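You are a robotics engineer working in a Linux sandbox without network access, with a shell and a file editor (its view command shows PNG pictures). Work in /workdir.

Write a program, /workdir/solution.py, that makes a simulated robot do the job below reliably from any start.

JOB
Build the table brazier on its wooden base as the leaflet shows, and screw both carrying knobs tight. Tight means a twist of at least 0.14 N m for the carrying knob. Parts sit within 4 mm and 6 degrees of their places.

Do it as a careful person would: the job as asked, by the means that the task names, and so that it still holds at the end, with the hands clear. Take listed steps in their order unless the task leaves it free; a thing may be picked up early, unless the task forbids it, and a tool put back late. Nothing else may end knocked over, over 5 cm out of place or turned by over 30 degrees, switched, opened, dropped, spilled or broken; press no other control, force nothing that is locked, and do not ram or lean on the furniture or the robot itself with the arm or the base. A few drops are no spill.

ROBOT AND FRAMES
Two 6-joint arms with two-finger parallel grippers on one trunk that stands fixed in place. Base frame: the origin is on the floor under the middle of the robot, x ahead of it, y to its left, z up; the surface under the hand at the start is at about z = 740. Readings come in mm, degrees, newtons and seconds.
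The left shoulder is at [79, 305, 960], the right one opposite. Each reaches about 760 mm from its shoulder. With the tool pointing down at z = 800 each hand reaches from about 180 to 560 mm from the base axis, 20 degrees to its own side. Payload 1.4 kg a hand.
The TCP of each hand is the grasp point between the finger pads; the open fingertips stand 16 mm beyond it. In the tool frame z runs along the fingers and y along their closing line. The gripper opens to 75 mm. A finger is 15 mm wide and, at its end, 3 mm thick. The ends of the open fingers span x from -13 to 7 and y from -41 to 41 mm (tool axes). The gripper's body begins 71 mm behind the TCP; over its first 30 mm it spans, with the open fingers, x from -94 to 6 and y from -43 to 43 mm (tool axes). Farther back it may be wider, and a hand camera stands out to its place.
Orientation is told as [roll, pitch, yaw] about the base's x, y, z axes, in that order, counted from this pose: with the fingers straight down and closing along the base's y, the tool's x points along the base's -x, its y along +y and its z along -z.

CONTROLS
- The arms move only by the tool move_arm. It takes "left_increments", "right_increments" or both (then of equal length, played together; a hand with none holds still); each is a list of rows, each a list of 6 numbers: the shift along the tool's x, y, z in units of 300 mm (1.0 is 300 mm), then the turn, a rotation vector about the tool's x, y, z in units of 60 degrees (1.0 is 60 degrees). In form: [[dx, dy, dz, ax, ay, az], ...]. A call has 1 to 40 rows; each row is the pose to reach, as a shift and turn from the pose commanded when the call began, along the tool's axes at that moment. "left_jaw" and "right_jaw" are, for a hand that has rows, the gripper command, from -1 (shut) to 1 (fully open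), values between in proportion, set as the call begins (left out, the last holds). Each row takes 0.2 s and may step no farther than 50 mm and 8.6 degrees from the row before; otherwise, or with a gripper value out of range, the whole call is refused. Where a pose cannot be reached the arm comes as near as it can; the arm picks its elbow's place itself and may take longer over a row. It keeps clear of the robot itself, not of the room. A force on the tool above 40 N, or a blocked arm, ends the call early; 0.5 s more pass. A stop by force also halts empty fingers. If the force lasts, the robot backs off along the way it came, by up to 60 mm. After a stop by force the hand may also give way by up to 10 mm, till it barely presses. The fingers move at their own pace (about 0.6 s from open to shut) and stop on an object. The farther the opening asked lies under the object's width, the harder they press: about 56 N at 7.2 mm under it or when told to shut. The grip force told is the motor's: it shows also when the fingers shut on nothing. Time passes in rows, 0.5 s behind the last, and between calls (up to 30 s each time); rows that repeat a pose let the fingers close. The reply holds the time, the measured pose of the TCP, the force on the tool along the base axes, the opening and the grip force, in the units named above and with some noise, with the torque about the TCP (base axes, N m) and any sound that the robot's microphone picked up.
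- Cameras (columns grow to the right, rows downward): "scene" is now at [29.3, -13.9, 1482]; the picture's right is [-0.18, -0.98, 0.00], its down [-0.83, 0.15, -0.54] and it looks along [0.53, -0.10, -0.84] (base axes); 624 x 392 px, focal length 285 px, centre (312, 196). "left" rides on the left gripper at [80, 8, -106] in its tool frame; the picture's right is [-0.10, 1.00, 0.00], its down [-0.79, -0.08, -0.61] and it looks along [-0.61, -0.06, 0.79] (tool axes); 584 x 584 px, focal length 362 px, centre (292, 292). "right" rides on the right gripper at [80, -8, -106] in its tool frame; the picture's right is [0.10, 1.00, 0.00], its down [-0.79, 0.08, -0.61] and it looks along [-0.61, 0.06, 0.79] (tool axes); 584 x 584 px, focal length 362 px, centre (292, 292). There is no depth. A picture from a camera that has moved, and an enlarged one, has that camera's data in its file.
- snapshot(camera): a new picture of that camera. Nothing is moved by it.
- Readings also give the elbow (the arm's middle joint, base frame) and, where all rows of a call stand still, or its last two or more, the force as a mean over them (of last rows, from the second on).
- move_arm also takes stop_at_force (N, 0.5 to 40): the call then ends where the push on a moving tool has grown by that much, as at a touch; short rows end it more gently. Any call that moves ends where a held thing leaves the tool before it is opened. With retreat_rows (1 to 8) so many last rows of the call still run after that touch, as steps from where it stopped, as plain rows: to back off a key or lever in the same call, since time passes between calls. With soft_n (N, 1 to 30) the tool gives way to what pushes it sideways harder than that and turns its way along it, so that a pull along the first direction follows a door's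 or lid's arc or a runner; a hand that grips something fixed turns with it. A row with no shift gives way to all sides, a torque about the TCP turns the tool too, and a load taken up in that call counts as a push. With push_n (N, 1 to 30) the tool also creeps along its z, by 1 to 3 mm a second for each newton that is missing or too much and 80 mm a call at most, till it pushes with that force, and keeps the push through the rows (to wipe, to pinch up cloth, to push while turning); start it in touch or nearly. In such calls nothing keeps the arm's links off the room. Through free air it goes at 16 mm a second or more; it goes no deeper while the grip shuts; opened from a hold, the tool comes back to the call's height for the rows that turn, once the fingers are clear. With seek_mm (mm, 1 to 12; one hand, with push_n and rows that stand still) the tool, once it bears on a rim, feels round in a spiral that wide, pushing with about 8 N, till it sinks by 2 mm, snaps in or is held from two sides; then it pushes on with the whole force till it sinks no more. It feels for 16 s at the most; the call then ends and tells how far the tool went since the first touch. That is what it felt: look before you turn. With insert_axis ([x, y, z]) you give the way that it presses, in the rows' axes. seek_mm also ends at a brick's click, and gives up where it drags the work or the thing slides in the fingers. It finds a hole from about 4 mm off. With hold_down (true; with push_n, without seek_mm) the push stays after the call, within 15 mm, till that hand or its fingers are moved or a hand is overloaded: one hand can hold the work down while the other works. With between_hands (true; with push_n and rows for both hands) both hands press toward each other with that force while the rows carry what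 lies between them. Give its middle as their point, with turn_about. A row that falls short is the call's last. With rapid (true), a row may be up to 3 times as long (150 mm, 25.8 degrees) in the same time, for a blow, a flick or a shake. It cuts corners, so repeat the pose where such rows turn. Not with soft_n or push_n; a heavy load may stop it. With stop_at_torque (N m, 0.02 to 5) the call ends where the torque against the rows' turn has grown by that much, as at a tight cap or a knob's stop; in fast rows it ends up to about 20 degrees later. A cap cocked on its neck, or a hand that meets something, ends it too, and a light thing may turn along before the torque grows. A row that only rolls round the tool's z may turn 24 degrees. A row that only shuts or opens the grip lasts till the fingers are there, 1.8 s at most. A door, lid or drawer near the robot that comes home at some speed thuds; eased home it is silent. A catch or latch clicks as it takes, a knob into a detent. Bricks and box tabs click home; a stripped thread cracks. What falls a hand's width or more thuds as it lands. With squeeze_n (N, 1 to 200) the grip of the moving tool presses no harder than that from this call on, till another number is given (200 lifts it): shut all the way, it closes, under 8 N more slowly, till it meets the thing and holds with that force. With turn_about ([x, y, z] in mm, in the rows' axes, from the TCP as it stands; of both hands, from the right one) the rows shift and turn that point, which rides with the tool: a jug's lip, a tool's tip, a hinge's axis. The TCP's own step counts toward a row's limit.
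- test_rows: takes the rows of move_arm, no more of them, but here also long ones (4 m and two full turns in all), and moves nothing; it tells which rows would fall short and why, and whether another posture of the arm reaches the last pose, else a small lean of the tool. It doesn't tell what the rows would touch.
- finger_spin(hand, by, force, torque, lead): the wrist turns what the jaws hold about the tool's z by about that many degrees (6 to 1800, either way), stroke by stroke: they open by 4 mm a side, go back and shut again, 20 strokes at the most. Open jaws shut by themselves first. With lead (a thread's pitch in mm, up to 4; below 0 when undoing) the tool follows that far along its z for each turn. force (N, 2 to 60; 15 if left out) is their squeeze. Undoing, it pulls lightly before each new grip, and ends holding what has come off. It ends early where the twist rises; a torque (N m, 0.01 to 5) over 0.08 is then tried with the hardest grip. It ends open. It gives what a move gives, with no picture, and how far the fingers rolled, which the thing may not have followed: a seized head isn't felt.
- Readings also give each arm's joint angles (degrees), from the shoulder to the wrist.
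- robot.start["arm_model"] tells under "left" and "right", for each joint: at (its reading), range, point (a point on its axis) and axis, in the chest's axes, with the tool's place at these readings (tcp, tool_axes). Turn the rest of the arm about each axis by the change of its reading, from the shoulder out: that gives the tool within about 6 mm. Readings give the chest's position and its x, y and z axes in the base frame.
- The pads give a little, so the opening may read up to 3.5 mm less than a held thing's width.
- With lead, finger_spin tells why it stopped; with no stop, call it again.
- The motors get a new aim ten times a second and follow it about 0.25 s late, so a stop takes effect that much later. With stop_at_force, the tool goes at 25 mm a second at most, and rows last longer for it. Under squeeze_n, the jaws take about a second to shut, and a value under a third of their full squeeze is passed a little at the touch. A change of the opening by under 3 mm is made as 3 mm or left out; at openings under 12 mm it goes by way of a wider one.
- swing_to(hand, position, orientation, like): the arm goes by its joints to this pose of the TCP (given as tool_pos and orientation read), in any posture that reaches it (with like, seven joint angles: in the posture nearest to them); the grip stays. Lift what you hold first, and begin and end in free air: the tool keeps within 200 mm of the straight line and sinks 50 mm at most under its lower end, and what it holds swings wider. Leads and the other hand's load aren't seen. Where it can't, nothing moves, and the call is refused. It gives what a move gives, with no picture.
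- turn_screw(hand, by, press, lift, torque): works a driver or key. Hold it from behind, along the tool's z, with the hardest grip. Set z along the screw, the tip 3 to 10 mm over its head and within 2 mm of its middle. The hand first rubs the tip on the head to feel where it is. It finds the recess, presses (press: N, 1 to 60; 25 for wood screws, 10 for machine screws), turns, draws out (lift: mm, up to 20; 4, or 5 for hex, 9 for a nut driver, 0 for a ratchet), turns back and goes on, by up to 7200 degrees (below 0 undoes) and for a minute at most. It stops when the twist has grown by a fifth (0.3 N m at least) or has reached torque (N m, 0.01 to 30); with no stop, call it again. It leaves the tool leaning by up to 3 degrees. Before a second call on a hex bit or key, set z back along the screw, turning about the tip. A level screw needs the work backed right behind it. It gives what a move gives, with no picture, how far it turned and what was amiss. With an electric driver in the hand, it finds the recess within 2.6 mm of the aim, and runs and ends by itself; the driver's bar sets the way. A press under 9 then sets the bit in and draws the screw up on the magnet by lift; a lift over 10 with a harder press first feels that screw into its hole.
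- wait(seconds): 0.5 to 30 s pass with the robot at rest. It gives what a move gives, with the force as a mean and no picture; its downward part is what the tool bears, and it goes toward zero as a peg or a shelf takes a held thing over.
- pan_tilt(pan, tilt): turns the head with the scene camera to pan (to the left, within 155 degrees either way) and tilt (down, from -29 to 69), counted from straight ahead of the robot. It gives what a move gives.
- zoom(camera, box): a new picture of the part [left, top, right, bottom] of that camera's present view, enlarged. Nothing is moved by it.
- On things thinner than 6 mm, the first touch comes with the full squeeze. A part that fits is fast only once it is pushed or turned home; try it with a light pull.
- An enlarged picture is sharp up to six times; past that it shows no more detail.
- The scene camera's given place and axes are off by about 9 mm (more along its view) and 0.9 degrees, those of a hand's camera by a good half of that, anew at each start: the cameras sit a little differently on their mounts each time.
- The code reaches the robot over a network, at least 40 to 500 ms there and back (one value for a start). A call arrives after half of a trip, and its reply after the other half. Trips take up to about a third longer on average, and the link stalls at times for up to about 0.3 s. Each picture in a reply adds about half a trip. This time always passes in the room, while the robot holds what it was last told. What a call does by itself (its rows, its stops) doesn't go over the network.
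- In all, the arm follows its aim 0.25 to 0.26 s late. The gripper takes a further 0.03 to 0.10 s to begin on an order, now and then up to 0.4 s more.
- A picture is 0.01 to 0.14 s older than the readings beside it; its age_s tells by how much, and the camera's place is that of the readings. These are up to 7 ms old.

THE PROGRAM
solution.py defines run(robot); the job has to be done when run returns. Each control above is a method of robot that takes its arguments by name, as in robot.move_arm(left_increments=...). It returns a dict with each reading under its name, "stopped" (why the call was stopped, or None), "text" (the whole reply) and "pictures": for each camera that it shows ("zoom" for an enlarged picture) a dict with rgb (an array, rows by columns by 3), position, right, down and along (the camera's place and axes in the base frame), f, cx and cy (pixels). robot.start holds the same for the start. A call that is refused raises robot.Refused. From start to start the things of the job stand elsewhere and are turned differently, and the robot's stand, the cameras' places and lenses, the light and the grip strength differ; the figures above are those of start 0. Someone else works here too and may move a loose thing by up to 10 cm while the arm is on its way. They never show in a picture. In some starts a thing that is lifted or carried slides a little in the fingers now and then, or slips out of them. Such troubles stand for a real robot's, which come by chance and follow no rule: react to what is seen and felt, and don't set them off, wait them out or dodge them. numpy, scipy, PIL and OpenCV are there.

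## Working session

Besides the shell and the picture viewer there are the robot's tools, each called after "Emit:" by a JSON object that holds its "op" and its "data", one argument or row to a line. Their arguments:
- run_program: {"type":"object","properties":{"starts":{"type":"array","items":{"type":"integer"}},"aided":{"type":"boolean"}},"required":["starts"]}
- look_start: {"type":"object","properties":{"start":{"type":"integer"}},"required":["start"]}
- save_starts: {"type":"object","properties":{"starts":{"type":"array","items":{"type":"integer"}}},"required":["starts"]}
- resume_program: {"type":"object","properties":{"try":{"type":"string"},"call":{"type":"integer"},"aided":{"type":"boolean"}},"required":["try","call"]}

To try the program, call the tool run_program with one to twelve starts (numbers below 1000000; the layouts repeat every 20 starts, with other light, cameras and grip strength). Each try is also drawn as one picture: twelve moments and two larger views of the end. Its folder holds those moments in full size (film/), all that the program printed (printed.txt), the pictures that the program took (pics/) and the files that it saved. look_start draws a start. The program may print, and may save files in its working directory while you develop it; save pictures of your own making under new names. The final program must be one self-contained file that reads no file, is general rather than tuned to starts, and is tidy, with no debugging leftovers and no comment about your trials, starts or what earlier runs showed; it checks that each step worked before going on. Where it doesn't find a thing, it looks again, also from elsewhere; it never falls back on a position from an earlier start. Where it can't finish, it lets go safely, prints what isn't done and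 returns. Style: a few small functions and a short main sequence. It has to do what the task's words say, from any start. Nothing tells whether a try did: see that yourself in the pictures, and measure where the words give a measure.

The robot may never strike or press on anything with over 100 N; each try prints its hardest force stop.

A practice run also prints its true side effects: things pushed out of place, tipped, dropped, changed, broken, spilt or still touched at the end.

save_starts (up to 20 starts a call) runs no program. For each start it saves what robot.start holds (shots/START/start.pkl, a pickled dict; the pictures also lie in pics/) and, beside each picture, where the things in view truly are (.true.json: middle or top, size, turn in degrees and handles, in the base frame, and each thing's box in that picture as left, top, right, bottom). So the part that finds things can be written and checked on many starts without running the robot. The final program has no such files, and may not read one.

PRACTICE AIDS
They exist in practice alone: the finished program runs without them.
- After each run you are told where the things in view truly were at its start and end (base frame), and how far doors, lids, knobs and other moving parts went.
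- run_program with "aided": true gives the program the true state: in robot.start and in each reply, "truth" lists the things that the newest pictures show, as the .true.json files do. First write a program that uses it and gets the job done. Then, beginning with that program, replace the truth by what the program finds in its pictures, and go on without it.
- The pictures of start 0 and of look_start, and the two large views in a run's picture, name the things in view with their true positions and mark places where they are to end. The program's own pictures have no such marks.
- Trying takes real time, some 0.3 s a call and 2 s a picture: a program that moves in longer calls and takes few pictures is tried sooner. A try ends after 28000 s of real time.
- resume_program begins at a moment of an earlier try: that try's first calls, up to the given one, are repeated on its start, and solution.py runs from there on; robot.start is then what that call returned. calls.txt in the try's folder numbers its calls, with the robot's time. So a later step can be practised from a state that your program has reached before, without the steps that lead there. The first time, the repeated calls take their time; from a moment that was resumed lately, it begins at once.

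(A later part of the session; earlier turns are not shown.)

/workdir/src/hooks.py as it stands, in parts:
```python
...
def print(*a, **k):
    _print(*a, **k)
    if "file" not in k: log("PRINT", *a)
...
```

Emit:
{"op": "run_program", "data": {
  "starts": [52,53,55,56,57,63,65,66,67,68,69,70]
}}

```text
start 52: the program ran to its end; ended at 2298 s after 1423 calls; force stops 0; side effects: none; picture: runs/034_start52/film.png
truly, at the start (base frame, mm): brazier base middle [519.0, -24.0, 763.0], turned -91.0 degrees; firebrick middle [335.0, 277.0, 751.0], turned 107.0 degrees; firebrick middle [328.0, 116.0, 751.0], turned -120.0 degrees; firebrick middle [315.0, -229.0, 751.0], turned 110.0 degrees; firebrick middle [363.0, -403.0, 751.0], turned -51.0 degrees; notched end plate middle [475.0, 358.0, 792.0], turned -111.0 degrees; side plate middle [561.0, 326.0, 781.0], turned -111.0 degrees; notched end plate middle [518.0, 342.0, 792.0], turned -111.0 degrees; side plate middle [604.0, 310.0, 781.0], turned -111.0 degrees; grill bar middle [459.0, -368.0, 767.0], turned -83.0 degrees; grill bar middle [499.0, -363.0, 767.0], turned -83.0 degrees; grill bar middle [538.0, -358.0, 767.0], turned -83.0 degrees; grill bar middle [578.0, -353.0, 767.0], turned -83.0 degrees; grill bar middle [618.0, -348.0, 767.0], turned -83.0 degrees; grill bar middle [658.0, -343.0, 767.0], turned -83.0 degrees; carrying knob middle [349.0, -47.0, 758.0], turned 32.0 degrees
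truly, at the end (base frame, mm): brazier base middle [370.0, 35.0, 763.0], turned -87.0 degrees; firebrick middle [402.0, 88.0, 775.0], turned 93.0 degrees; firebrick middle [332.0, 85.0, 775.0], turned -87.0 degrees; firebrick middle [408.0, -14.0, 775.0], turned -86.0 degrees; firebrick middle [339.0, -18.0, 775.0], turned 94.0 degrees; notched end plate middle [377.0, -71.0, 806.0], turned -177.0 degrees; side plate middle [445.0, 40.0, 805.0], turned 93.0 degrees; notched end plate middle [365.0, 141.0, 806.0], turned -177.0 degrees; side plate middle [297.0, 31.0, 805.0], turned -87.0 degrees; grill bar middle [428.0, 39.0, 846.0], turned 94.0 degrees; grill bar middle [405.0, 37.0, 846.0], turned 93.0 degrees; grill bar middle [383.0, 35.0, 846.0], turned 93.0 degrees; grill bar middle [360.0, 33.0, 846.0], turned -87.0 degrees; grill bar middle [336.0, 32.0, 846.0], turned -86.0 degrees; grill bar middle [314.0, 31.0, 846.0], turned -87.0 degrees; carrying knob middle [361.0, 185.0, 779.0], turned 116.0 degrees
Setback: the grill bars do not lie evenly
The brazier is built and both knobs are tight.

start 53: the program ran to its end; ended at 1963 s after 1179 calls; force stops 0; side effects: none; picture: runs/034_start53/film.png
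truly, at the start (base frame, mm): brazier base middle [540.0, 36.0, 763.0], turned -97.0 degrees; firebrick middle [348.0, 450.0, 751.0], turned 139.0 degrees; firebrick middle [336.0, 105.0, 751.0], turned -103.0 degrees; firebrick middle [310.0, -198.0, 751.0], turned -6.0 degrees; firebrick middle [300.0, -346.0, 751.0], turned -97.0 degrees; notched end plate middle [506.0, 364.0, 792.0], turned -82.0 degrees; side plate middle [597.0, 377.0, 781.0], turned -82.0 degrees; notched end plate middle [551.0, 370.0, 792.0], turned -82.0 degrees; side plate middle [642.0, 383.0, 781.0], turned -82.0 degrees; grill bar middle [418.0, -300.0, 767.0], turned -103.0 degrees; grill bar middle [457.0, -309.0, 767.0], turned -103.0 degrees; grill bar middle [496.0, -318.0, 767.0], turned -103.0 degrees; grill bar middle [535.0, -327.0, 767.0], turned -103.0 degrees; grill bar middle [574.0, -336.0, 767.0], turned -103.0 degrees; grill bar middle [613.0, -345.0, 767.0], turned -103.0 degrees; carrying knob middle [334.0, 275.0, 758.0], turned 90.0 degrees
truly, at the end (base frame, mm): brazier base middle [371.0, 31.0, 763.0], turned -87.0 degrees; firebrick middle [403.0, 84.0, 775.0], turned 93.0 degrees; firebrick middle [332.0, 80.0, 775.0], turned -87.0 degrees; firebrick middle [409.0, -18.0, 775.0], turned 94.0 degrees; firebrick middle [338.0, -22.0, 775.0], turned 94.0 degrees; notched end plate middle [377.0, -75.0, 806.0], turned 3.0 degrees; side plate middle [445.0, 36.0, 805.0], turned -87.0 degrees; notched end plate middle [364.0, 137.0, 806.0], turned 3.0 degrees; side plate middle [297.0, 26.0, 805.0], turned 93.0 degrees; grill bar middle [428.0, 33.0, 846.0], turned 93.0 degrees; grill bar middle [405.0, 32.0, 846.0], turned 94.0 degrees; grill bar middle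 [382.0, 29.0, 846.0], turned 93.0 degrees; grill bar middle [359.0, 30.0, 846.0], turned 93.0 degrees; grill bar middle [336.0, 28.0, 846.0], turned 94.0 degrees; grill bar middle [314.0, 27.0, 846.0], turned 93.0 degrees; carrying knob middle [362.0, 180.0, 779.0], turned 174.0 degrees
The brazier is built and both knobs are tight.

start 55: the program ran to its end; ended at 1948 s after 1144 calls; force stops 0; side effects: none; picture: runs/034_start55/film.png
truly, at the start (base frame, mm): brazier base middle [494.0, -34.0, 763.0], turned -94.0 degrees; firebrick middle [290.0, 443.0, 751.0], turned 163.0 degrees; firebrick middle [296.0, 266.0, 751.0], turned -23.0 degrees; firebrick middle [308.0, -103.0, 751.0], turned -68.0 degrees; firebrick middle [257.0, -304.0, 751.0], turned -155.0 degrees; notched end plate middle [432.0, 246.0, 792.0], turned -67.0 degrees; side plate middle [517.0, 282.0, 781.0], turned -67.0 degrees; notched end plate middle [475.0, 264.0, 792.0], turned -67.0 degrees; side plate middle [560.0, 299.0, 781.0], turned -67.0 degrees; grill bar middle [394.0, -366.0, 767.0], turned -88.0 degrees; grill bar middle [434.0, -364.0, 767.0], turned -88.0 degrees; grill bar middle [473.0, -363.0, 767.0], turned -88.0 degrees; grill bar middle [513.0, -361.0, 767.0], turned -88.0 degrees; grill bar middle [553.0, -360.0, 767.0], turned -88.0 degrees; grill bar middle [593.0, -358.0, 767.0], turned -88.0 degrees; carrying knob middle [307.0, 30.0, 758.0], turned 42.0 degrees
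truly, at the end (base frame, mm): brazier base middle [349.0, -18.0, 763.0], turned -99.0 degrees; firebrick middle [391.0, 28.0, 775.0], turned 81.0 degrees; firebrick middle [323.0, 38.0, 775.0], turned -99.0 degrees; firebrick middle [375.0, -74.0, 775.0], turned 81.0 degrees; firebrick middle [307.0, -64.0, 775.0], turned -99.0 degrees; notched end plate middle [333.0, -123.0, 806.0], turned -9.0 degrees; side plate middle [422.0, -30.0, 805.0], turned -99.0 degrees; notched end plate middle [365.0, 87.0, 806.0], turned -9.0 degrees; side plate middle [277.0, -7.0, 805.0], turned -99.0 degrees; grill bar middle [406.0, -27.0, 846.0], turned 81.0 degrees; grill bar middle [383.0, -24.0, 846.0], turned 81.0 degrees; grill bar middle [361.0, -20.0, 846.0], turned 81.0 degrees; grill bar middle [338.0, -16.0, 846.0], turned 81.0 degrees; grill bar middle [315.0, -14.0, 846.0], turned -99.0 degrees; grill bar middle [292.0, -9.0, 846.0], turned -99.0 degrees; carrying knob middle [326.0, -166.0, 779.0], turned -46.0 degrees
Setback: the carrying knob is not where it was expected
The brazier is built and both knobs are tight.

start 56: the program ran to its end; ended at 1296 s after 864 calls; force stops 0; side effects: none; picture: runs/034_start56/film.png
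truly, at the start (base frame, mm): brazier base middle [492.0, -30.0, 763.0], turned -92.0 degrees; firebrick middle [335.0, 360.0, 751.0], turned -163.0 degrees; firebrick middle [318.0, 191.0, 751.0], turned 54.0 degrees; firebrick middle [313.0, -146.0, 751.0], turned -166.0 degrees; firebrick middle [339.0, -405.0, 751.0], turned 43.0 degrees; notched end plate middle [478.0, 280.0, 792.0], turned -67.0 degrees; side plate middle [563.0, 315.0, 781.0], turned -67.0 degrees; notched end plate middle [520.0, 298.0, 792.0], turned -67.0 degrees; side plate middle [605.0, 333.0, 781.0], turned -67.0 degrees; grill bar middle [483.0, -360.0, 767.0], turned -105.0 degrees; grill bar middle [522.0, -371.0, 767.0], turned -105.0 degrees; grill bar middle [560.0, -381.0, 767.0], turned -105.0 degrees; grill bar middle [599.0, -391.0, 767.0], turned -105.0 degrees; grill bar middle [638.0, -402.0, 767.0], turned -105.0 degrees; grill bar middle [676.0, -412.0, 767.0], turned -105.0 degrees; carrying knob middle [327.0, 3.0, 758.0], turned -109.0 degrees
truly, at the end (base frame, mm): brazier base middle [382.0, 24.0, 763.0], turned -88.0 degrees; firebrick middle [415.0, 76.0, 775.0], turned 91.0 degrees; firebrick middle [345.0, 74.0, 775.0], turned 91.0 degrees; firebrick middle [418.0, -27.0, 775.0], turned -88.0 degrees; firebrick middle [348.0, -29.0, 775.0], turned 92.0 degrees; notched end plate middle [384.0, -82.0, 806.0], turned 1.0 degrees; side plate middle [455.0, 25.0, 805.0], turned -88.0 degrees; notched end plate middle [378.0, 129.0, 806.0], turned 1.0 degrees; side plate middle [307.0, 22.0, 805.0], turned 92.0 degrees; grill bar middle [438.0, 26.0, 846.0], turned 92.0 degrees; grill bar middle [416.0, 23.0, 846.0], turned 92.0 degrees; grill bar middle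 [393.0, 24.0, 846.0], turned 92.0 degrees; grill bar middle [369.0, 22.0, 846.0], turned 92.0 degrees; grill bar middle [347.0, 21.0, 846.0], turned 92.0 degrees; grill bar middle [323.0, 20.0, 846.0], turned 92.0 degrees; carrying knob middle [362.0, 178.0, 778.0], turned -26.0 degrees
Setback: a carrying knob is not on the base
Setback: no carrying knob is to be seen
Setback: no carrying knob is to be seen
Setback: no carrying knob is to be seen
Setback: no carrying knob is to be seen
Traceback (most recent call last):
  File "solution.py", line 1659, in run
    carry_on(world)
    ~~~~~~~~^^^^^^^
  File "solution.py", line 1646, in carry_on
    free_hands(world)
    ~~~~~~~~~~^^^^^^^
  File "solution.py", line 1750, in free_hands
    if _S["recovers"] > MAXREC: raise KeyboardInterrupt("too many setbacks")
                                ^^^^^^^^^^^^^^^^^^^^^^^^^^^^^^^^^^^^^^^^^^^^
KeyboardInterrupt: too many setbacks

start 57: the program ran to its end; ended at 2014 s after 1251 calls; force stops 0; side effects: none; picture: runs/034_start57/film.png
truly, at the start (base frame, mm): brazier base middle [552.0, -7.0, 763.0], turned -95.0 degrees; firebrick middle [328.0, 394.0, 751.0], turned -55.0 degrees; firebrick middle [381.0, 254.0, 751.0], turned -156.0 degrees; firebrick middle [366.0, -113.0, 751.0], turned 165.0 degrees; firebrick middle [304.0, -369.0, 751.0], turned 92.0 degrees; notched end plate middle [529.0, 299.0, 792.0], turned -65.0 degrees; side plate middle [613.0, 338.0, 781.0], turned -65.0 degrees; notched end plate middle [571.0, 319.0, 792.0], turned -65.0 degrees; side plate middle [655.0, 357.0, 781.0], turned -65.0 degrees; grill bar middle [444.0, -339.0, 767.0], turned -96.0 degrees; grill bar middle [484.0, -343.0, 767.0], turned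 -96.0 degrees; grill bar middle [523.0, -347.0, 767.0], turned -96.0 degrees; grill bar middle [563.0, -351.0, 767.0], turned -96.0 degrees; grill bar middle [603.0, -355.0, 767.0], turned -96.0 degrees; grill bar middle [643.0, -358.0, 767.0], turned -96.0 degrees; carrying knob middle [325.0, 172.0, 758.0], turned -65.0 degrees
truly, at the end (base frame, mm): brazier base middle [378.0, 27.0, 763.0], turned -88.0 degrees; firebrick middle [411.0, 80.0, 775.0], turned -88.0 degrees; firebrick middle [341.0, 77.0, 775.0], turned 92.0 degrees; firebrick middle [415.0, -23.0, 775.0], turned -88.0 degrees; firebrick middle [345.0, -26.0, 775.0], turned -87.0 degrees; notched end plate middle [382.0, -79.0, 806.0], turned 2.0 degrees; side plate middle [452.0, 30.0, 805.0], turned -88.0 degrees; notched end plate middle [374.0, 133.0, 806.0], turned -178.0 degrees; side plate middle [305.0, 24.0, 805.0], turned 92.0 degrees; grill bar middle [435.0, 30.0, 846.0], turned 92.0 degrees; grill bar middle [413.0, 29.0, 846.0], turned 92.0 degrees; grill bar middle [390.0, 27.0, 846.0], turned 92.0 degrees; grill bar middle [367.0, 27.0, 846.0], turned 92.0 degrees; grill bar middle [343.0, 27.0, 846.0], turned 92.0 degrees; grill bar middle [321.0, 24.0, 846.0], turned 92.0 degrees; carrying knob middle [372.0, 177.0, 779.0], turned 17.0 degrees
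The brazier is built and both knobs are tight.

start 63: the program ran to its end; ended at 1239 s after 759 calls; force stops 0; side effects: none; picture: runs/034_start63/film.png
truly, at the start (base frame, mm): brazier base middle [506.0, 21.0, 763.0], turned 87.0 degrees; firebrick middle [370.0, 364.0, 751.0], turned 82.0 degrees; firebrick middle [324.0, 119.0, 751.0], turned -21.0 degrees; firebrick middle [281.0, -90.0, 751.0], turned -104.0 degrees; firebrick middle [282.0, -271.0, 751.0], turned -104.0 degrees; notched end plate middle [465.0, 397.0, 792.0], turned -110.0 degrees; side plate middle [551.0, 366.0, 781.0], turned -110.0 degrees; notched end plate middle [508.0, 381.0, 792.0], turned -110.0 degrees; side plate middle [595.0, 351.0, 781.0], turned -110.0 degrees; grill bar middle [361.0, -318.0, 767.0], turned -84.0 degrees; grill bar middle [401.0, -314.0, 767.0], turned -84.0 degrees; grill bar middle [441.0, -310.0, 767.0], turned -84.0 degrees; grill bar middle [481.0, -305.0, 767.0], turned -84.0 degrees; grill bar middle [520.0, -301.0, 767.0], turned -84.0 degrees; grill bar middle [560.0, -297.0, 767.0], turned -84.0 degrees; carrying knob middle [313.0, 39.0, 758.0], turned -179.0 degrees
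truly, at the end (base frame, mm): brazier base middle [366.0, 34.0, 763.0], turned 94.0 degrees; firebrick middle [397.0, 88.0, 775.0], turned 94.0 degrees; firebrick middle [327.0, 83.0, 775.0], turned -86.0 degrees; firebrick middle [405.0, -14.0, 775.0], turned -86.0 degrees; firebrick middle [335.0, -19.0, 775.0], turned 95.0 degrees; notched end plate middle [374.0, -71.0, 806.0], turned -176.0 degrees; side plate middle [439.0, 40.0, 805.0], turned 94.0 degrees; notched end plate middle [358.0, 140.0, 806.0], turned -176.0 degrees; side plate middle [293.0, 29.0, 805.0], turned -86.0 degrees; grill bar middle [423.0, 39.0, 846.0], turned 94.0 degrees; grill bar middle [401.0, 35.0, 846.0], turned 94.0 degrees; grill bar middle [378.0, 34.0, 846.0], turned 94.0 degrees; grill bar middle [355.0, 33.0, 846.0], turned 94.0 degrees; grill bar middle [332.0, 30.0, 846.0], turned 94.0 degrees; grill bar middle [309.0, 30.0, 846.0], turned 94.0 degrees; carrying knob middle [380.0, -505.0, 758.0], turned -179.0 degrees
Setback: something is in the way of the left hand
Setback: something is in the way of the left hand
Setback: something is in the way of the left hand
Setback: the carrying knob is not where it was expected
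Setback: something is in the way of the left hand
Traceback (most recent call last):
  File "solution.py", line 1659, in run
    carry_on(world)
    ~~~~~~~~^^^^^^^
  File "solution.py", line 1646, in carry_on
    free_hands(world)
    ~~~~~~~~~~^^^^^^^
  File "solution.py", line 1750, in free_hands
    if _S["recovers"] > MAXREC: raise KeyboardInterrupt("too many setbacks")
                                ^^^^^^^^^^^^^^^^^^^^^^^^^^^^^^^^^^^^^^^^^^^^
KeyboardInterrupt: too many setbacks

start 65: the program ran to its end; ended at 1746 s after 1068 calls; force stops 0; side effects: none; picture: runs/034_start65/film.png
truly, at the start (base frame, mm): brazier base middle [548.0, 24.0, 763.0], turned -98.0 degrees; firebrick middle [415.0, 299.0, 751.0], turned 83.0 degrees; firebrick middle [299.0, 271.0, 751.0], turned -86.0 degrees; firebrick middle [345.0, -89.0, 751.0], turned -94.0 degrees; firebrick middle [346.0, -354.0, 751.0], turned -76.0 degrees; notched end plate middle [546.0, 363.0, 792.0], turned -65.0 degrees; side plate middle [629.0, 402.0, 781.0], turned -65.0 degrees; notched end plate middle [588.0, 383.0, 792.0], turned -65.0 degrees; side plate middle [671.0, 422.0, 781.0], turned -65.0 degrees; grill bar middle [438.0, -331.0, 767.0], turned -80.0 degrees; grill bar middle [478.0, -324.0, 767.0], turned -80.0 degrees; grill bar middle [517.0, -317.0, 767.0], turned -80.0 degrees; grill bar middle [556.0, -311.0, 767.0], turned -80.0 degrees; grill bar middle [596.0, -304.0, 767.0], turned -80.0 degrees; grill bar middle [635.0, -297.0, 767.0], turned -80.0 degrees; carrying knob middle [306.0, 133.0, 758.0], turned -178.0 degrees
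truly, at the end (base frame, mm): brazier base middle [366.0, 26.0, 763.0], turned -87.0 degrees; firebrick middle [399.0, 80.0, 775.0], turned 93.0 degrees; firebrick middle [328.0, 76.0, 775.0], turned -87.0 degrees; firebrick middle [404.0, -23.0, 775.0], turned -87.0 degrees; firebrick middle [334.0, -26.0, 775.0], turned 93.0 degrees; notched end plate middle [372.0, -80.0, 806.0], turned 3.0 degrees; side plate middle [440.0, 30.0, 805.0], turned -87.0 degrees; notched end plate middle [360.0, 132.0, 806.0], turned 3.0 degrees; side plate middle [293.0, 22.0, 805.0], turned 93.0 degrees; grill bar middle [423.0, 28.0, 846.0], turned 93.0 degrees; grill bar middle [401.0, 27.0, 846.0], turned 93.0 degrees; grill bar middle [378.0, 24.0, 846.0], turned 93.0 degrees; grill bar middle [354.0, 27.0, 846.0], turned -87.0 degrees; grill bar middle [332.0, 23.0, 846.0], turned 93.0 degrees; grill bar middle [309.0, 24.0, 846.0], turned -87.0 degrees; carrying knob middle [358.0, 176.0, 779.0], turned -96.0 degrees
Setback: the right arm stopped: stopped in row 1 (right hand): the held thing left the tool; the commanded pose is now the measured one
The brazier is built and both knobs are tight.

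start 66: the program ran to its end; ended at 2013 s after 1197 calls; force stops 0; side effects: none; picture: runs/034_start66/film.png
truly, at the start (base frame, mm): brazier base middle [513.0, 20.0, 763.0], turned 95.0 degrees; firebrick middle [389.0, 443.0, 751.0], turned -64.0 degrees; firebrick middle [350.0, 284.0, 751.0], turned -44.0 degrees; firebrick middle [322.0, -87.0, 751.0], turned -24.0 degrees; firebrick middle [382.0, -303.0, 751.0], turned 107.0 degrees; notched end plate middle [572.0, 343.0, 792.0], turned -62.0 degrees; side plate middle [653.0, 386.0, 781.0], turned -62.0 degrees; notched end plate middle [612.0, 364.0, 792.0], turned -62.0 degrees; side plate middle [694.0, 407.0, 781.0], turned -62.0 degrees; grill bar middle [504.0, -322.0, 767.0], turned -101.0 degrees; grill bar middle [543.0, -329.0, 767.0], turned -101.0 degrees; grill bar middle [583.0, -337.0, 767.0], turned -101.0 degrees; grill bar middle [622.0, -344.0, 767.0], turned -101.0 degrees; grill bar middle [661.0, -352.0, 767.0], turned -101.0 degrees; grill bar middle [700.0, -360.0, 767.0], turned -101.0 degrees; carrying knob middle [329.0, 138.0, 758.0], turned 87.0 degrees
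truly, at the end (base frame, mm): brazier base middle [359.0, 36.0, 763.0], turned 94.0 degrees; firebrick middle [390.0, 90.0, 775.0], turned -86.0 degrees; firebrick middle [320.0, 85.0, 775.0], turned -86.0 degrees; firebrick middle [397.0, -12.0, 775.0], turned 94.0 degrees; firebrick middle [328.0, -18.0, 775.0], turned -86.0 degrees; notched end plate middle [366.0, -69.0, 806.0], turned 4.0 degrees; side plate middle [433.0, 42.0, 805.0], turned -86.0 degrees; notched end plate middle [352.0, 142.0, 806.0], turned 4.0 degrees; side plate middle [286.0, 32.0, 805.0], turned -86.0 degrees; grill bar middle [417.0, 41.0, 846.0], turned 94.0 degrees; grill bar middle [394.0, 39.0, 846.0], turned 94.0 degrees; grill bar middle [371.0, 38.0, 846.0], turned 94.0 degrees; grill bar middle [348.0, 36.0, 846.0], turned 94.0 degrees; grill bar middle [325.0, 33.0, 846.0], turned 94.0 degrees; grill bar middle [302.0, 30.0, 846.0], turned 94.0 degrees; carrying knob middle [349.0, 186.0, 779.0], turned 170.0 degrees
The brazier is built and both knobs are tight.

start 67: the program ran to its end; ended at 2072 s after 1210 calls; force stops 0; side effects: none; picture: runs/034_start67/film.png
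truly, at the start (base frame, mm): brazier base middle [547.0, -76.0, 763.0], turned -80.0 degrees; firebrick middle [348.0, 319.0, 751.0], turned 66.0 degrees; firebrick middle [348.0, -20.0, 751.0], turned 166.0 degrees; firebrick middle [353.0, -208.0, 751.0], turned -179.0 degrees; firebrick middle [347.0, -453.0, 751.0], turned 36.0 degrees; notched end plate middle [490.0, 245.0, 792.0], turned -76.0 degrees; side plate middle [579.0, 267.0, 781.0], turned -76.0 degrees; notched end plate middle [535.0, 256.0, 792.0], turned -76.0 degrees; side plate middle [624.0, 278.0, 781.0], turned -76.0 degrees; grill bar middle [477.0, -435.0, 767.0], turned -99.0 degrees; grill bar middle [516.0, -441.0, 767.0], turned -99.0 degrees; grill bar middle [556.0, -447.0, 767.0], turned -99.0 degrees; grill bar middle [595.0, -454.0, 767.0], turned -99.0 degrees; grill bar middle [635.0, -460.0, 767.0], turned -99.0 degrees; grill bar middle [674.0, -466.0, 767.0], turned -99.0 degrees; carrying knob middle [337.0, -117.0, 758.0], turned -58.0 degrees
truly, at the end (base frame, mm): brazier base middle [368.0, 39.0, 763.0], turned -86.0 degrees; firebrick middle [399.0, 93.0, 775.0], turned -87.0 degrees; firebrick middle [330.0, 88.0, 775.0], turned 94.0 degrees; firebrick middle [406.0, -10.0, 775.0], turned -86.0 degrees; firebrick middle [336.0, -15.0, 775.0], turned 94.0 degrees; notched end plate middle [376.0, -67.0, 806.0], turned 4.0 degrees; side plate middle [442.0, 44.0, 805.0], turned -86.0 degrees; notched end plate middle [361.0, 145.0, 806.0], turned 4.0 degrees; side plate middle [295.0, 35.0, 805.0], turned 94.0 degrees; grill bar middle [426.0, 44.0, 846.0], turned 94.0 degrees; grill bar middle [403.0, 41.0, 846.0], turned 94.0 degrees; grill bar middle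 [380.0, 40.0, 846.0], turned -86.0 degrees; grill bar middle [358.0, 36.0, 846.0], turned -86.0 degrees; grill bar middle [334.0, 38.0, 846.0], turned -86.0 degrees; grill bar middle [310.0, 37.0, 846.0], turned -86.0 degrees; carrying knob middle [358.0, 189.0, 779.0], turned -4.0 degrees
Setback: the right arm stopped: stopped in row 6 (right hand): the held thing left the tool; the commanded pose is now the measured one
The brazier is built and both knobs are tight.

start 68: the program ran to its end; ended at 1958 s after 1252 calls; force stops 0; side effects: none; picture: runs/034_start68/film.png
truly, at the start (base frame, mm): brazier base middle [512.0, 0.0, 763.0], turned -90.0 degrees; firebrick middle [322.0, 460.0, 751.0], turned -144.0 degrees; firebrick middle [278.0, 237.0, 751.0], turned -97.0 degrees; firebrick middle [293.0, -358.0, 751.0], turned -120.0 degrees; firebrick middle [312.0, -83.0, 751.0], turned 84.0 degrees; notched end plate middle [443.0, 331.0, 792.0], turned -70.0 degrees; side plate middle [529.0, 363.0, 781.0], turned -70.0 degrees; notched end plate middle [486.0, 347.0, 792.0], turned -70.0 degrees; side plate middle [572.0, 379.0, 781.0], turned -70.0 degrees; grill bar middle [394.0, -389.0, 767.0], turned -75.0 degrees; grill bar middle [433.0, -379.0, 767.0], turned -75.0 degrees; grill bar middle [471.0, -368.0, 767.0], turned -75.0 degrees; grill bar middle [510.0, -358.0, 767.0], turned -75.0 degrees; grill bar middle [549.0, -348.0, 767.0], turned -75.0 degrees; grill bar middle [587.0, -338.0, 767.0], turned -75.0 degrees; carrying knob middle [249.0, 27.0, 758.0], turned 130.0 degrees
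truly, at the end (base frame, mm): brazier base middle [369.0, 32.0, 763.0], turned -86.0 degrees; firebrick middle [400.0, 86.0, 775.0], turned 93.0 degrees; firebrick middle [330.0, 82.0, 775.0], turned -87.0 degrees; firebrick middle [337.0, -21.0, 775.0], turned 94.0 degrees; firebrick middle [406.0, -17.0, 775.0], turned 94.0 degrees; notched end plate middle [375.0, -74.0, 806.0], turned 4.0 degrees; side plate middle [443.0, 36.0, 805.0], turned -86.0 degrees; notched end plate middle [362.0, 138.0, 806.0], turned 3.0 degrees; side plate middle [294.0, 28.0, 805.0], turned 93.0 degrees; grill bar middle [426.0, 36.0, 846.0], turned 94.0 degrees; grill bar middle [403.0, 33.0, 846.0], turned 94.0 degrees; grill bar middle [380.0, 33.0, 846.0], turned 94.0 degrees; grill bar middle [357.0, 29.0, 846.0], turned 93.0 degrees; grill bar middle [334.0, 28.0, 846.0], turned 94.0 degrees; grill bar middle [311.0, 27.0, 846.0], turned 94.0 degrees; carrying knob middle [378.0, -117.0, 779.0], turned 54.0 degrees
The brazier is built and both knobs are tight.

start 69: the program ran to its end; ended at 2478 s after 1434 calls; force stops 0; side effects: none; picture: runs/034_start69/film.png
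truly, at the start (base frame, mm): brazier base middle [525.0, 30.0, 763.0], turned -90.0 degrees; firebrick middle [373.0, 131.0, 751.0], turned 94.0 degrees; firebrick middle [335.0, 288.0, 751.0], turned -169.0 degrees; firebrick middle [332.0, -70.0, 751.0], turned -81.0 degrees; firebrick middle [333.0, -237.0, 751.0], turned -79.0 degrees; notched end plate middle [516.0, 418.0, 792.0], turned -103.0 degrees; side plate middle [605.0, 397.0, 781.0], turned -103.0 degrees; notched end plate middle [560.0, 407.0, 792.0], turned -103.0 degrees; side plate middle [650.0, 386.0, 781.0], turned -103.0 degrees; grill bar middle [467.0, -288.0, 767.0], turned -88.0 degrees; grill bar middle [507.0, -287.0, 767.0], turned -88.0 degrees; grill bar middle [547.0, -286.0, 767.0], turned -88.0 degrees; grill bar middle [587.0, -284.0, 767.0], turned -88.0 degrees; grill bar middle [627.0, -283.0, 767.0], turned -88.0 degrees; grill bar middle [667.0, -282.0, 767.0], turned -88.0 degrees; carrying knob middle [447.0, 259.0, 758.0], turned -146.0 degrees
truly, at the end (base frame, mm): brazier base middle [362.0, 37.0, 763.0], turned -85.0 degrees; firebrick middle [323.0, 86.0, 775.0], turned 94.0 degrees; firebrick middle [392.0, 91.0, 775.0], turned 95.0 degrees; firebrick middle [332.0, -17.0, 775.0], turned -85.0 degrees; firebrick middle [402.0, -11.0, 775.0], turned 95.0 degrees; notched end plate middle [371.0, -68.0, 806.0], turned -175.0 degrees; side plate middle [436.0, 44.0, 805.0], turned 95.0 degrees; notched end plate middle [353.0, 143.0, 806.0], turned -175.0 degrees; side plate middle [288.0, 31.0, 805.0], turned 95.0 degrees; grill bar middle [420.0, 41.0, 846.0], turned 95.0 degrees; grill bar middle [396.0, 40.0, 846.0], turned 95.0 degrees; grill bar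 middle [374.0, 37.0, 846.0], turned 95.0 degrees; grill bar middle [351.0, 36.0, 846.0], turned 95.0 degrees; grill bar middle [328.0, 34.0, 846.0], turned 95.0 degrees; grill bar middle [305.0, 31.0, 846.0], turned 95.0 degrees; carrying knob middle [350.0, 187.0, 779.0], turned -62.0 degrees
Setback: the left arm stopped: stopped in row 9 (left hand): the held thing left the tool; the commanded pose is now the measured one
The brazier is built and both knobs are tight.

start 70: the program ran to its end; ended at 2010 s after 1260 calls; force stops 0; side effects: none; picture: runs/034_start70/film.png
truly, at the start (base frame, mm): brazier base middle [496.0, 23.0, 763.0], turned -91.0 degrees; firebrick middle [290.0, 481.0, 751.0], turned -22.0 degrees; firebrick middle [352.0, 273.0, 751.0], turned 49.0 degrees; firebrick middle [254.0, -92.0, 751.0], turned 62.0 degrees; firebrick middle [300.0, -254.0, 751.0], turned 87.0 degrees; notched end plate middle [500.0, 386.0, 792.0], turned -81.0 degrees; side plate middle [591.0, 399.0, 781.0], turned -81.0 degrees; notched end plate middle [545.0, 393.0, 792.0], turned -81.0 degrees; side plate middle [636.0, 406.0, 781.0], turned -81.0 degrees; grill bar middle [412.0, -326.0, 767.0], turned -85.0 degrees; grill bar middle [452.0, -322.0, 767.0], turned -85.0 degrees; grill bar middle [492.0, -319.0, 767.0], turned -85.0 degrees; grill bar middle [531.0, -315.0, 767.0], turned -85.0 degrees; grill bar middle [571.0, -312.0, 767.0], turned -85.0 degrees; grill bar middle [611.0, -308.0, 767.0], turned -85.0 degrees; carrying knob middle [355.0, -140.0, 758.0], turned 47.0 degrees
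truly, at the end (base frame, mm): brazier base middle [370.0, 37.0, 763.0], turned -86.0 degrees; firebrick middle [401.0, 91.0, 775.0], turned -86.0 degrees; firebrick middle [331.0, 86.0, 775.0], turned -86.0 degrees; firebrick middle [408.0, -12.0, 775.0], turned 94.0 degrees; firebrick middle [338.0, -17.0, 775.0], turned -85.0 degrees; notched end plate middle [377.0, -69.0, 806.0], turned 4.0 degrees; side plate middle [443.0, 42.0, 805.0], turned -86.0 degrees; notched end plate middle [362.0, 143.0, 806.0], turned 4.0 degrees; side plate middle [296.0, 32.0, 805.0], turned -86.0 degrees; grill bar middle [427.0, 39.0, 846.0], turned 94.0 degrees; grill bar middle [404.0, 41.0, 846.0], turned 94.0 degrees; grill bar middle [381.0, 37.0, 846.0], turned 94.0 degrees; grill bar middle [358.0, 38.0, 846.0], turned 94.0 degrees; grill bar middle [335.0, 33.0, 846.0], turned 94.0 degrees; grill bar middle [313.0, 33.0, 846.0], turned 94.0 degrees; carrying knob middle [380.0, -113.0, 779.0], turned -30.0 degrees
The brazier is built and both knobs are tight.
```

```bash
cd /workdir; cp -r src bak/src_034; awk '/CHECKPOINT carrying knob/{f=1} f' runs/034_start56/log.txt | cut -c1-150 | head -42
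```

```text
[671 1089] CHECKPOINT carrying knob 671
[671 1089] mount  carrying knob
[671 1089] pick  left carrying knob 0 [0. 0. 0. 0.]
[674 1099]    fit 211 n=2 share 0.66 w 218 d [ 0.8 -1.2 -0.   0.   0.   0.1] sd [0.4 0.2 0.8 0.4 0.4 2.2] 0.3s
[676 1101]    fit 212 n=2 share 0.66 w 228 d [-0.5  0.1  0.4  0.   0.  -0. ] sd [0.4 0.2 0.6 0.3 0.3 2. ] 0.3s
[681 1106]    settle 4 err [-0.2 -0.1 -1.2  0.   0.1 -0.3] bias [-16.3 -11.4  14.   -0.5  -0.2  -0.3] q [ -2.  25. 102.  48.  -0. -15.]
[686 1110]    settle 5 err [ 0.9  0.1 -1.  -0.2  0.2 -0.1] bias [-15.2 -10.8  14.   -0.2  -0.5   0.1] q [ -2.  29. 103.  43.  -0. -15.]
[688 1114]    settle 1 err [ 1.5  0.4  1.8  0.   0.1 -0. ] bias [-15.2 -10.8  14.   -0.2  -0.5   0.1] q [ -2.  24. 102.  49.  -1. -15.]
[688 1114]   -> pick 30.4 [  0.3   0.  -36.8   0.    0.1   0. ]
[688 1114] insert  left base [-150.    0.   20.  170.]
[690 1119]    fit 213 n=2 share 0.61 w 91 d [ 0.2  0.  -1.   0.   0.1 -0. ] sd [0.4 0.2 0.6 0.3 0.5 0.3] 0.2s
[690 1119]    fit 214 n=72 share 0.58 w 499 d [ 1.6 -3.6 -0.   0.2 -0.1  0.1] sd [0.1 0.2 0.2 0.1 0.1 0.1] 0.7s
[699 1127]    settle 9 err [-0.1 -0.1 -1.3  0.1 -0.  -0.1] bias [  4.  -18.2  14.    0.2  -0.5   0. ] q [-16.  20. 105.  51.  -1. -97.]
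[700 1127]    fit 215 n=2 share 0.45 w 91 d [ 0.  -0.  -0.1  0.   0.1  0. ] sd [0.5 0.2 0.7 0.3 0.7 0.3] 0.2s
[700 1127]    fit 216 n=72 share 0.48 w 513 d [ 0.7 -2.3  0.3  0.5  0.  -0.3] sd [0.1 0.1 0.2 0.1 0.1 0.1] 0.6s
[709 1135]    settle 9 err [-0.7 -0.4 -1.8 -0.2  0.  -0.3] bias [  3.4 -17.5  14.    0.1  -0.3  -0.2] q [-16.  20. 106.  49.  -1. -97.]
[709 1135] lower left [367.  29. 740. -88.] [-150.    0.   20.  170.] 19
[712 1140]   -> lower 7.3 [ 0.4  0.9  7.3  0.3 -0.1  0.2] aim [-150.    0.]
[717 1146]    fit 217 n=74 share 0.38 w 749 d [ 0.2 -0.5  0.1  0.2  0.   0.1] sd [0.1 0.2 0.2 0.1 0.1 0.1] 0.9s
[717 1146]    fit 218 n=2 share 0.05 w 191 d [-0.3  0.2 -1.1 -0.   0.  -0. ] sd [0.5 0.5 1.5 0.6 0.6 0.1] 0.3s
[717 1146]   TROUBLE in mount a carrying knob is not on the base
[717 1146] PRINT Setback: a carrying knob is not on the base
[717 1146] CHECKPOINT recover 717
[717 1146] free_hands 
[723 1160] survey 
[725 1162] find  base  0.5
[726 1162]    fit 219 n=72 share 0.61 w 3401 d [-0.6  1.3  1.   0.2 -0.1 -0.3] sd [0.1 0.1 0.3 0.1 0.1 0. ] 1.2s
[726 1162]   -> find True [369.  30. 740. -87.]
[726 1162] find  plate rack  0.5
[727 1162]    fit 220 n=17 share 0.70 w 929 d [ 3.3 -7.5 -0.5 -0.2 -0.   0. ] sd [0.1 0.3 0.4 0.1 0.1 0.1] 0.4s
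[727 1162]   -> find True [524. 316. 740. -66.]
[727 1162] find  bar rack  0.5
[728 1162]    fit 221 n=3 share 0.66 w 674 d [ 1.7 -6.9 -0.9  0.2  0.1 -0.3] sd [0.1 0.4 0.4 0.1 0.1 0.1] 0.4s
[728 1162]   -> find True [ 571. -376.  740. -104.]
[728 1162] find_seated  carrying knob
[729 1162]    fit 222 n=72 share 0.58 w 2315 d [-0.4  0.3  0.   0.2 -0.  -0. ] sd [0.1 0.2 0.3 0.1 0.1 0. ] 0.9s
[729 1162]    fit 223 n=2 share 0.19 w 237 d [-20.7   0.5  -3.2   0.1  -0.1  -0. ] sd [0.6 0.6 1.5 0.6 0.7 0.1] 0.3s
[730 1162]    fit 224 n=72 share 0.58 w 2297 d [-0.1  0.1  0.   0.2 -0.   0. ] sd [0.1 0.2 0.3 0.1 0.1 0. ] 0.8s
[730 1162]    fit 225 n=2 share 0.17 w 192 d [-20.3  -0.2   0.8   0.   -0.1   0. ] sd [0.7 0.6 1.5 0.7 0.7 0.1] 0.3s
[730 1162]   -> find_seated False
[730 1162] find  carrying knob  0.5
[731 1162]    fit 226 n=2 share 0.63 w 231 d [ 0.3 -1.   0.9  0.   0.  -0. ] sd [0.3 0.3 0.9 0.1 0.1 0.1] 0.3s
```

```bash
cd /workdir; awk '/CHECKPOINT carrying knob/{f=1} f' runs/034_start63/log.txt | cut -c1-150 | grep -v "find\|n=17\|n=3 " | head -36
```

```text
[628 1044] CHECKPOINT carrying knob 628
[628 1044] mount  carrying knob
[628 1044] pick  left carrying knob 0 [   0.    0.    0. -165.]
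[631 1056]    fit 201 n=2 share 0.60 w 216 d [ 1.7 -5.7  1.7 -0.1  0.  -0. ] sd [0.4 0.2 0.8 0.4 0.4 2.7] 0.3s
[632 1058] TEXT left hand out of reach, approached as far as the arm can: row 3 (row 3: the arm would meet the robot's body; short by 6.0 mm and 0.0 d
[633 1058]    fit 202 n=2 share 0.53 w 225 d [-0.7  0.   1.8 -0.1  0.  -0.1] sd [0.4 0.2 0.7 0.4 0.4 2.4] 0.3s
[635 1061] TEXT left hand out of reach, approached as far as the arm can: row 1 (row 1: the arm would meet the robot's body; short by 9.0 mm and 1.0 d
[636 1062] TEXT left hand out of reach, approached as far as the arm can: row 1 (row 1: the arm would meet the robot's body; short by 30.0 mm and 3.0 
[637 1062] TEXT left hand out of reach, approached as far as the arm can: row 1 (row 1: the arm would meet the robot's body; short by 29.0 mm and 3.0 
[638 1063] TEXT left hand out of reach, approached as far as the arm can: row 1 (row 1: the arm would meet the robot's body; short by 30.0 mm and 3.0 
[639 1064] TEXT left hand out of reach, approached as far as the arm can: row 1 (row 1: the arm would meet the robot's body; short by 31.0 mm and 3.0 
[640 1065] TEXT left hand out of reach, approached as far as the arm can: row 1 (row 1: the arm would meet the robot's body; short by 31.0 mm and 3.0 
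[641 1065] TEXT left hand out of reach, approached as far as the arm can: row 1 (row 1: the arm would meet the robot's body; short by 30.0 mm and 3.0 
[642 1066] TEXT left hand out of reach, approached as far as the arm can: row 1 (row 1: the arm would meet the robot's body; short by 30.0 mm and 3.0 
[643 1067] TEXT left hand out of reach, approached as far as the arm can: row 1 (row 1: the arm would meet the robot's body; short by 31.0 mm and 3.0 
[643 1067]   TROUBLE in pick something is in the way of the left hand
[643 1067]   TROUBLE in mount something is in the way of the left hand
[643 1067] PRINT Setback: something is in the way of the left hand
[643 1067] CHECKPOINT recover 643
[643 1067] free_hands 
[650 1082] survey 
[653 1083]    fit 203 n=72 share 0.63 w 3388 d [ 0.1 -0.1  1.3 -0.   0.   0. ] sd [0.1 0.1 0.2 0.1 0.1 0. ] 1.2s
[656 1083]    fit 206 n=2 share 0.69 w 199 d [-1.2  1.3  0.7 -0.   0.   0. ] sd [0.3 0.1 0.9 0.1 0.1 0.1] 0.3s
[656 1083]    fit 207 n=2 share 0.39 w 227 d [ 2.7  2.   0.5 -0.   0.   0. ] sd [0.3 0.1 1.  0.1 0.1 0.1] 0.2s
[656 1083]    fit 208 n=2 share 0.69 w 199 d [-1.   1.3  0.3 -0.   0.   0.3] sd [0.2 0.1 0.6 0.1 0.1 2.4] 0.2s
[657 1083]    fit 209 n=2 share 0.61 w 264 d [ 4.4 -0.5  0.8  0.   0.   0. ] sd [0.4 0.7 0.9 0.1 0.1 0.1] 0.3s
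[657 1083]    fit 210 n=2 share 0.24 w 251 d [ 4.5 -2.4  0.2 -0.   0.   0. ] sd [0.5 0.7 1.  0.1 0.1 0.1] 0.2s
[657 1083]    fit 211 n=2 share 0.61 w 264 d [ 4.6 -0.9  0.4 -0.   0.   0.1] sd [0.3 0.5 0.6 0.1 0.1 2.6] 0.2s
[657 1083] crooked_bars  2.4
[660 1090]    fit 212 n=72 share 0.59 w 3379 d [-0.1 -0.1  0.9 -0.   0.   0. ] sd [0.1 0.1 0.2 0.  0.1 0. ] 0.8s
[660 1090]    fit 213 n=1 share 0.70 w 167 d [ 0.4  0.  -0.   0.   0.   0. ] sd [0.6 0.3 0.4 0.1 0.2 0.2] 0.2s
[660 1090]    fit 214 n=1 share 0.60 w 167 d [ 0.1 -0.1 -0.   0.  -0.  -0. ] sd [0.6 0.3 0.4 0.1 0.2 0.1] 0.2s
[660 1090]    fit 215 n=1 share 0.59 w 168 d [-0.1 -0.1 -0.   0.  -0.  -0. ] sd [0.6 0.2 0.4 0.1 0.2 0.1] 0.2s
[660 1090]    fit 216 n=1 share 0.58 w 168 d [ 0.  -0.1 -0.1  0.  -0.  -0.1] sd [0.6 0.2 0.4 0.1 0.2 0.1] 0.2s
[660 1090]    fit 217 n=1 share 0.66 w 168 d [ 0.  -0.2 -0.   0.  -0.  -0. ] sd [0.5 0.2 0.4 0.1 0.2 0.1] 0.2s
[660 1090]    fit 218 n=1 share 0.58 w 168 d [ 0.  -0.1 -0.1  0.   0.   0. ] sd [0.5 0.2 0.4 0.1 0.2 0.1] 0.2s
```

```bash
cd /workdir; grep -h "TEXT" runs/034_start*/log.txt | grep -v "heard" | sed -E 's/^\[[0-9 ]+\] //; s/[0-9]+(\.[0-9]+)?/N/g' | sort | uniq -c | sort -rn | cut -c1-220; for s in 52 53 55 56 57 65 66 67 68 69 70; do echo $s $(grep -c "TEXT.*hand out" runs/034_start$s/log.txt); done; grep -n "TEXT.*hand out" runs/034_start56/log.txt | cut -c1-230; grep "settle" runs/034_start56/log.txt | awk -F'bias' '{print substr($1,1,12), substr($2,1,22)}' | awk '{gsub(/[\[\]]/," "); if (($3>8||$3<-8)||($4>8||$4<-8)) print $1,$3,$4,$5}' | head -8; grep -n "find True" runs/034_start63/log.txt | tail -5
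```

```text
     41 TEXT left hand out of reach, approached as far as the arm can: row N (row N: the arm would meet the robot's body; short by N mm and N degrees)
      6 TEXT left hand out of reach, approached as far as the arm can: row N (row N: joint N at its end (N is at the shoulder); short by N mm and N degrees)
      1 TEXT left hand out of reach, approached as far as the arm can: row N (row N: the arm can't take that pose from this posture; short by N mm and N degrees)
52 0
53 0
55 0
56 5
57 0
65 0
66 0
67 0
68 1
69 0
70 0
294:[419 682] TEXT left hand out of reach, approached as far as the arm can: row 20 (row 20: joint 4 at its end (1 is at the shoulder); short by 11.0 mm and 5.0 degrees)
295:[420 683] TEXT left hand out of reach, approached as far as the arm can: row 2 (row 2: joint 4 at its end (1 is at the shoulder); short by 12.0 mm and 7.0 degrees)
298:[422 685] TEXT left hand out of reach, approached as far as the arm can: row 2 (row 2: joint 4 at its end (1 is at the shoulder); short by 5.0 mm and 4.0 degrees)
299:[423 686] TEXT left hand out of reach, approached as far as the arm can: row 5 (row 5: joint 4 at its end (1 is at the shoulder); short by 13.0 mm and 7.0 degrees)
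306:[445 715] TEXT left hand out of reach, approached as far as the arm can: row 1 (row 1: the arm can't take that pose from this posture; short by 0.0 mm and 4.0 degrees)
311 -8.2 -5.8 -13.8
313 -8.2 -5.8 -13.8
418 10.8 -6.1 -21.2
429 -3.5 16.4 9.5
434 -4.3 15.7 6.8
582 -2.2 10.7 -11.5
617 -1.6 13.1 -9.9
681 -16.3 -11.4 14.
612:[737 1209]   -> find True [361.  30. 740. -86.]
615:[738 1209]   -> find True [ 525.  370.  740. -110.]
618:[739 1209]   -> find True [ 453. -314.  740.  -84.]
623:[740 1209]   -> find True [231.  34. 740.   1.]
628:[741 1209]   -> find True [ 371. -512.  740.    0.]
```

```bash
cd /workdir; sed -n 284,312p runs/034_start56/log.txt | cut -c1-150; grep -n "TEXT.*hand out" -B2 -A3 runs/034_start68/log.txt | cut -c1-190; grep -n "set_down\|^.\{5,12\} pick.*knob" runs/034_start63/log.txt | cut -c1-100 | head; grep -n "find True" runs/034_start63/log.txt | head -12 | tail -2
```

```text
[398 647] pick  left side plate 16 [  0.   0.   0. 180.]
[402 659]    fit 118 n=28 share 0.65 w 1104 d [ 0.8  4.8  0.4  0.2 -0.3  0. ] sd [0.1 0.1 0.2 0.1 0.2 0. ] 0.6s
[402 659]    fit 119 n=11 share 0.59 w 420 d [ 0.1 -0.   0.  -0.1 -0.   0. ] sd [0.6 0.1 0.3 0.1 0.2 0.1] 0.2s
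[404 661]    fit 120 n=28 share 0.60 w 945 d [ 0.3 -1.5 -0.1  0.2 -0.2 -0. ] sd [0.1 0.1 0.2 0.1 0.2 0. ] 0.6s
[404 661]    fit 121 n=11 share 0.54 w 414 d [-0.   0.7  0.   0.6  0.   0.1] sd [0.7 0.1 0.3 0.1 0.2 0.1] 0.2s
[410 668]    settle 5 err [-0.9 -0.8 -0.1  0.2 -0.   0.1] bias [-1.  -1.  -4.   0.4  0.2 -0.1] q [ 13.  63.  32.  77.  15. -99.]
[412 670]    settle 2 err [-0.5  0.4 -0.   0.1  0.  -0. ] bias [-1.6  0.1  0.1 -0.1  0.1 -0.3] q [ 13.  64.  35.  73.  15. -99.]
[418 677]    settle 5 err [ 0.1  1.2 -2.2 -0.1 -0.2  0.1] bias [ 10.8  -6.1 -21.2   2.3   2.    0.7] q [ 13.  63.  31.  79.  16. -99.]
[418 677]   -> pick 2.8 [ 15.1   0.  -54.5   0.  -15.9   0. ]
[418 677] insert  left base [  0. -74.  33.   0.]
[419 682] TEXT left hand out of reach, approached as far as the arm can: row 20 (row 20: joint 4 at its end (1 is at the shoulder); short by 11.0 mm a
[420 683] TEXT left hand out of reach, approached as far as the arm can: row 2 (row 2: joint 4 at its end (1 is at the shoulder); short by 12.0 mm and
[421 683]    fit 122 n=11 share 0.70 w 74 d [-0.  -0.   0.  -0.  -0.   0.1] sd [0.2 0.2 0.2 0.2 0.1 0.2] 0.3s
[421 683]    fit 123 n=55 share 0.62 w 774 d [ 0.3 -1.2  3.4 -0.7 -0.2 -0.1] sd [0.2 0.2 1.  0.1 0.2 0.1] 0.7s
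[422 685] TEXT left hand out of reach, approached as far as the arm can: row 2 (row 2: joint 4 at its end (1 is at the shoulder); short by 5.0 mm and 
[423 686] TEXT left hand out of reach, approached as far as the arm can: row 5 (row 5: joint 4 at its end (1 is at the shoulder); short by 13.0 mm and
[429 693]    settle 8 err [ 0.1  0.7 -0.4  0.   0.  -0.2] bias [-3.5 16.4  9.5 -2.6 -0.2 -0.8] q [-58.  43.  48.  98.  -8.  31.]
[430 693]    fit 124 n=11 share 0.69 w 74 d [-0.  -0.   0.   0.  -0.  -0.1] sd [0.2 0.2 0.2 0.2 0.1 0.2] 0.3s
[430 693]    fit 125 n=55 share 0.53 w 1778 d [-2.5  0.1  2.4  0.2  0.5  0.2] sd [0.1 0.1 0.2 0.1 0.1 0.1] 0.9s
[434 698]    settle 4 err [-0.6  0.4  0.4  0.  -0.2 -0.1] bias [-4.3 15.7  6.8 -3.2 -0.1 -0.4] q [-58.  44.  50.  96.  -9.  30.]
[434 698] lower left [371.  32. 742. -87.] [  0. -74.  33.   0.] 79
[443 712]   -> lower 1.6 [ 0.1 -1.9  1.6  0.5 -0.4 -0.5] aim [  0. -74.]
[445 715] TEXT left hand out of reach, approached as far as the arm can: row 1 (row 1: the arm can't take that pose from this posture; short by 0.0 mm
[448 718]    fit 126 n=66 share 0.51 w 1930 d [-0.3 -2.   1.   0.2 -0.3 -0. ] sd [0.1 0.1 0.1 0.1 0.1 0. ] 1.1s
[448 718]    fit 127 n=11 share 0.52 w 408 d [ 0.   0.1  0.  -1.3 -0.  -0. ] sd [0.6 0.1 0.3 0.1 0.2 0.1] 0.3s
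[448 718]   -> mount [ 0.   0.1  0.  -1.3 -0.  -0. ]
[448 718] CHECKPOINT grill bar 448
[448 718] mount  grill bar
[448 718] pick  right grill bar -16 [0. 0. 0. 0.]
279-[400 702]   -> pick 2.8 [  8.1   0.  -55.7   0.   -8.1   0. ]
280-[400 702] insert  left base [  0. -74.  33.   0.]
281:[401 707] TEXT left hand out of reach, approached as far as the arm can: row 21 (row 21: joint 4 at its end (1 is at the shoulder); short by 6.0 mm and 3.0 degrees)
282-[403 711]    fit 118 n=11 share 0.68 w 74 d [-0.  -0.4 -0.  -0.2  0.  -0.3] sd [0.2 0.2 0.2 0.2 0.1 0.2] 0.2s
283-[403 711]    fit 119 n=55 share 0.52 w 1710 d [-1.2 -0.2  1.7  0.2  0.1 -0.2] sd [0.2 0.1 0.2 0.1 0.2 0.1] 0.8s
284-[409 718]    settle 6 err [ 0.  -0.3  1.   0.   0.2  0.1] bias [ 1.8  3.2  5.6  0.3  1.4 -0.5] q [-55.  35.  60.  91.  -4.  33.]
79:[67 130] set_down  left [265. 379. 740.  90.]
90:[89 170] set_down  right [ 275. -431.  740.  -90.]
94:[98 185] pick  right carrying knob 0 [ 0.  0.  0. -0.]
101:[110 206] set_down  right [ 365. -511.  740.    0.]
453:[628 1044] pick  left carrying knob 0 [   0.    0.    0. -165.]
502:[660 1090] pick  left carrying knob 0 [   0.    0.    0. -165.]
551:[691 1134] pick  left carrying knob 0 [   0.    0.    0. -165.]
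600:[723 1179] pick  left carrying knob 0 [   0.    0.    0. -165.]
640:[744 1216] pick  left carrying knob 0 [   0.    0.    0. -165.]
477:[654 1083]   -> find True [ 526.  370.  740. -110.]
480:[655 1083]   -> find True [ 454. -314.  740.  -84.]
```

```bash
cd /workdir; cat > solution.py <<'E'
import numpy as np
def run(robot):
    def go(tag, rows):
        r = robot.move_arm(left_increments=[[v / s for v, s in zip(row, (300, 300, 300, 60, 60, 60))] for row in rows])
        extra = [l[:330] for l in r["text"].split("\n") if "reach" in l or "command" in l]
        print(tag, r["left_tool_pos"], r["left_orientation"], r["stopped"], extra)
        return r
    def x(*ds): return [[-d, 0, 0, 0, 0, 0] for d in ds]
    def z(*ds): return [[0, 0, -d, 0, 0, 0] for d in ds]
    go("fwd200", x(40, 80, 120, 160, 200))
    go("zero", x(0, 0))
    go("out+back", x(40, 80, 120, 160, 160, 120, 80, 40, 0))
    go("zero", x(0, 0))
    go("out160", x(40, 80, 120, 160))
    go("zero", x(0, 0))
    go("zero", x(0, 0))
    go("back160", x(-40, -80, -120, -160))
    go("up150", z(40, 80, 120, 150))
    go("up150", z(40, 80, 120, 150))
    go("zero", x(0, 0))
    r = go("down150", z(-40, -80, -120, -150))
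    for k in range(2):
        r = robot.swing_to(hand="left", position=[400, 380, 950], orientation=[0, 0, 0], like=r["left_joint angles"])
        print("swing", r["time_s"], r["left_tool_pos"], r["left_orientation"], [l[:300] for l in r["text"].split("\n") if ":" not in l or "swing" in l or "command" in l])
        go("zero", x(0, 0))
        r = go("fwd40", x(40))
E
```

```text
(no output)
```

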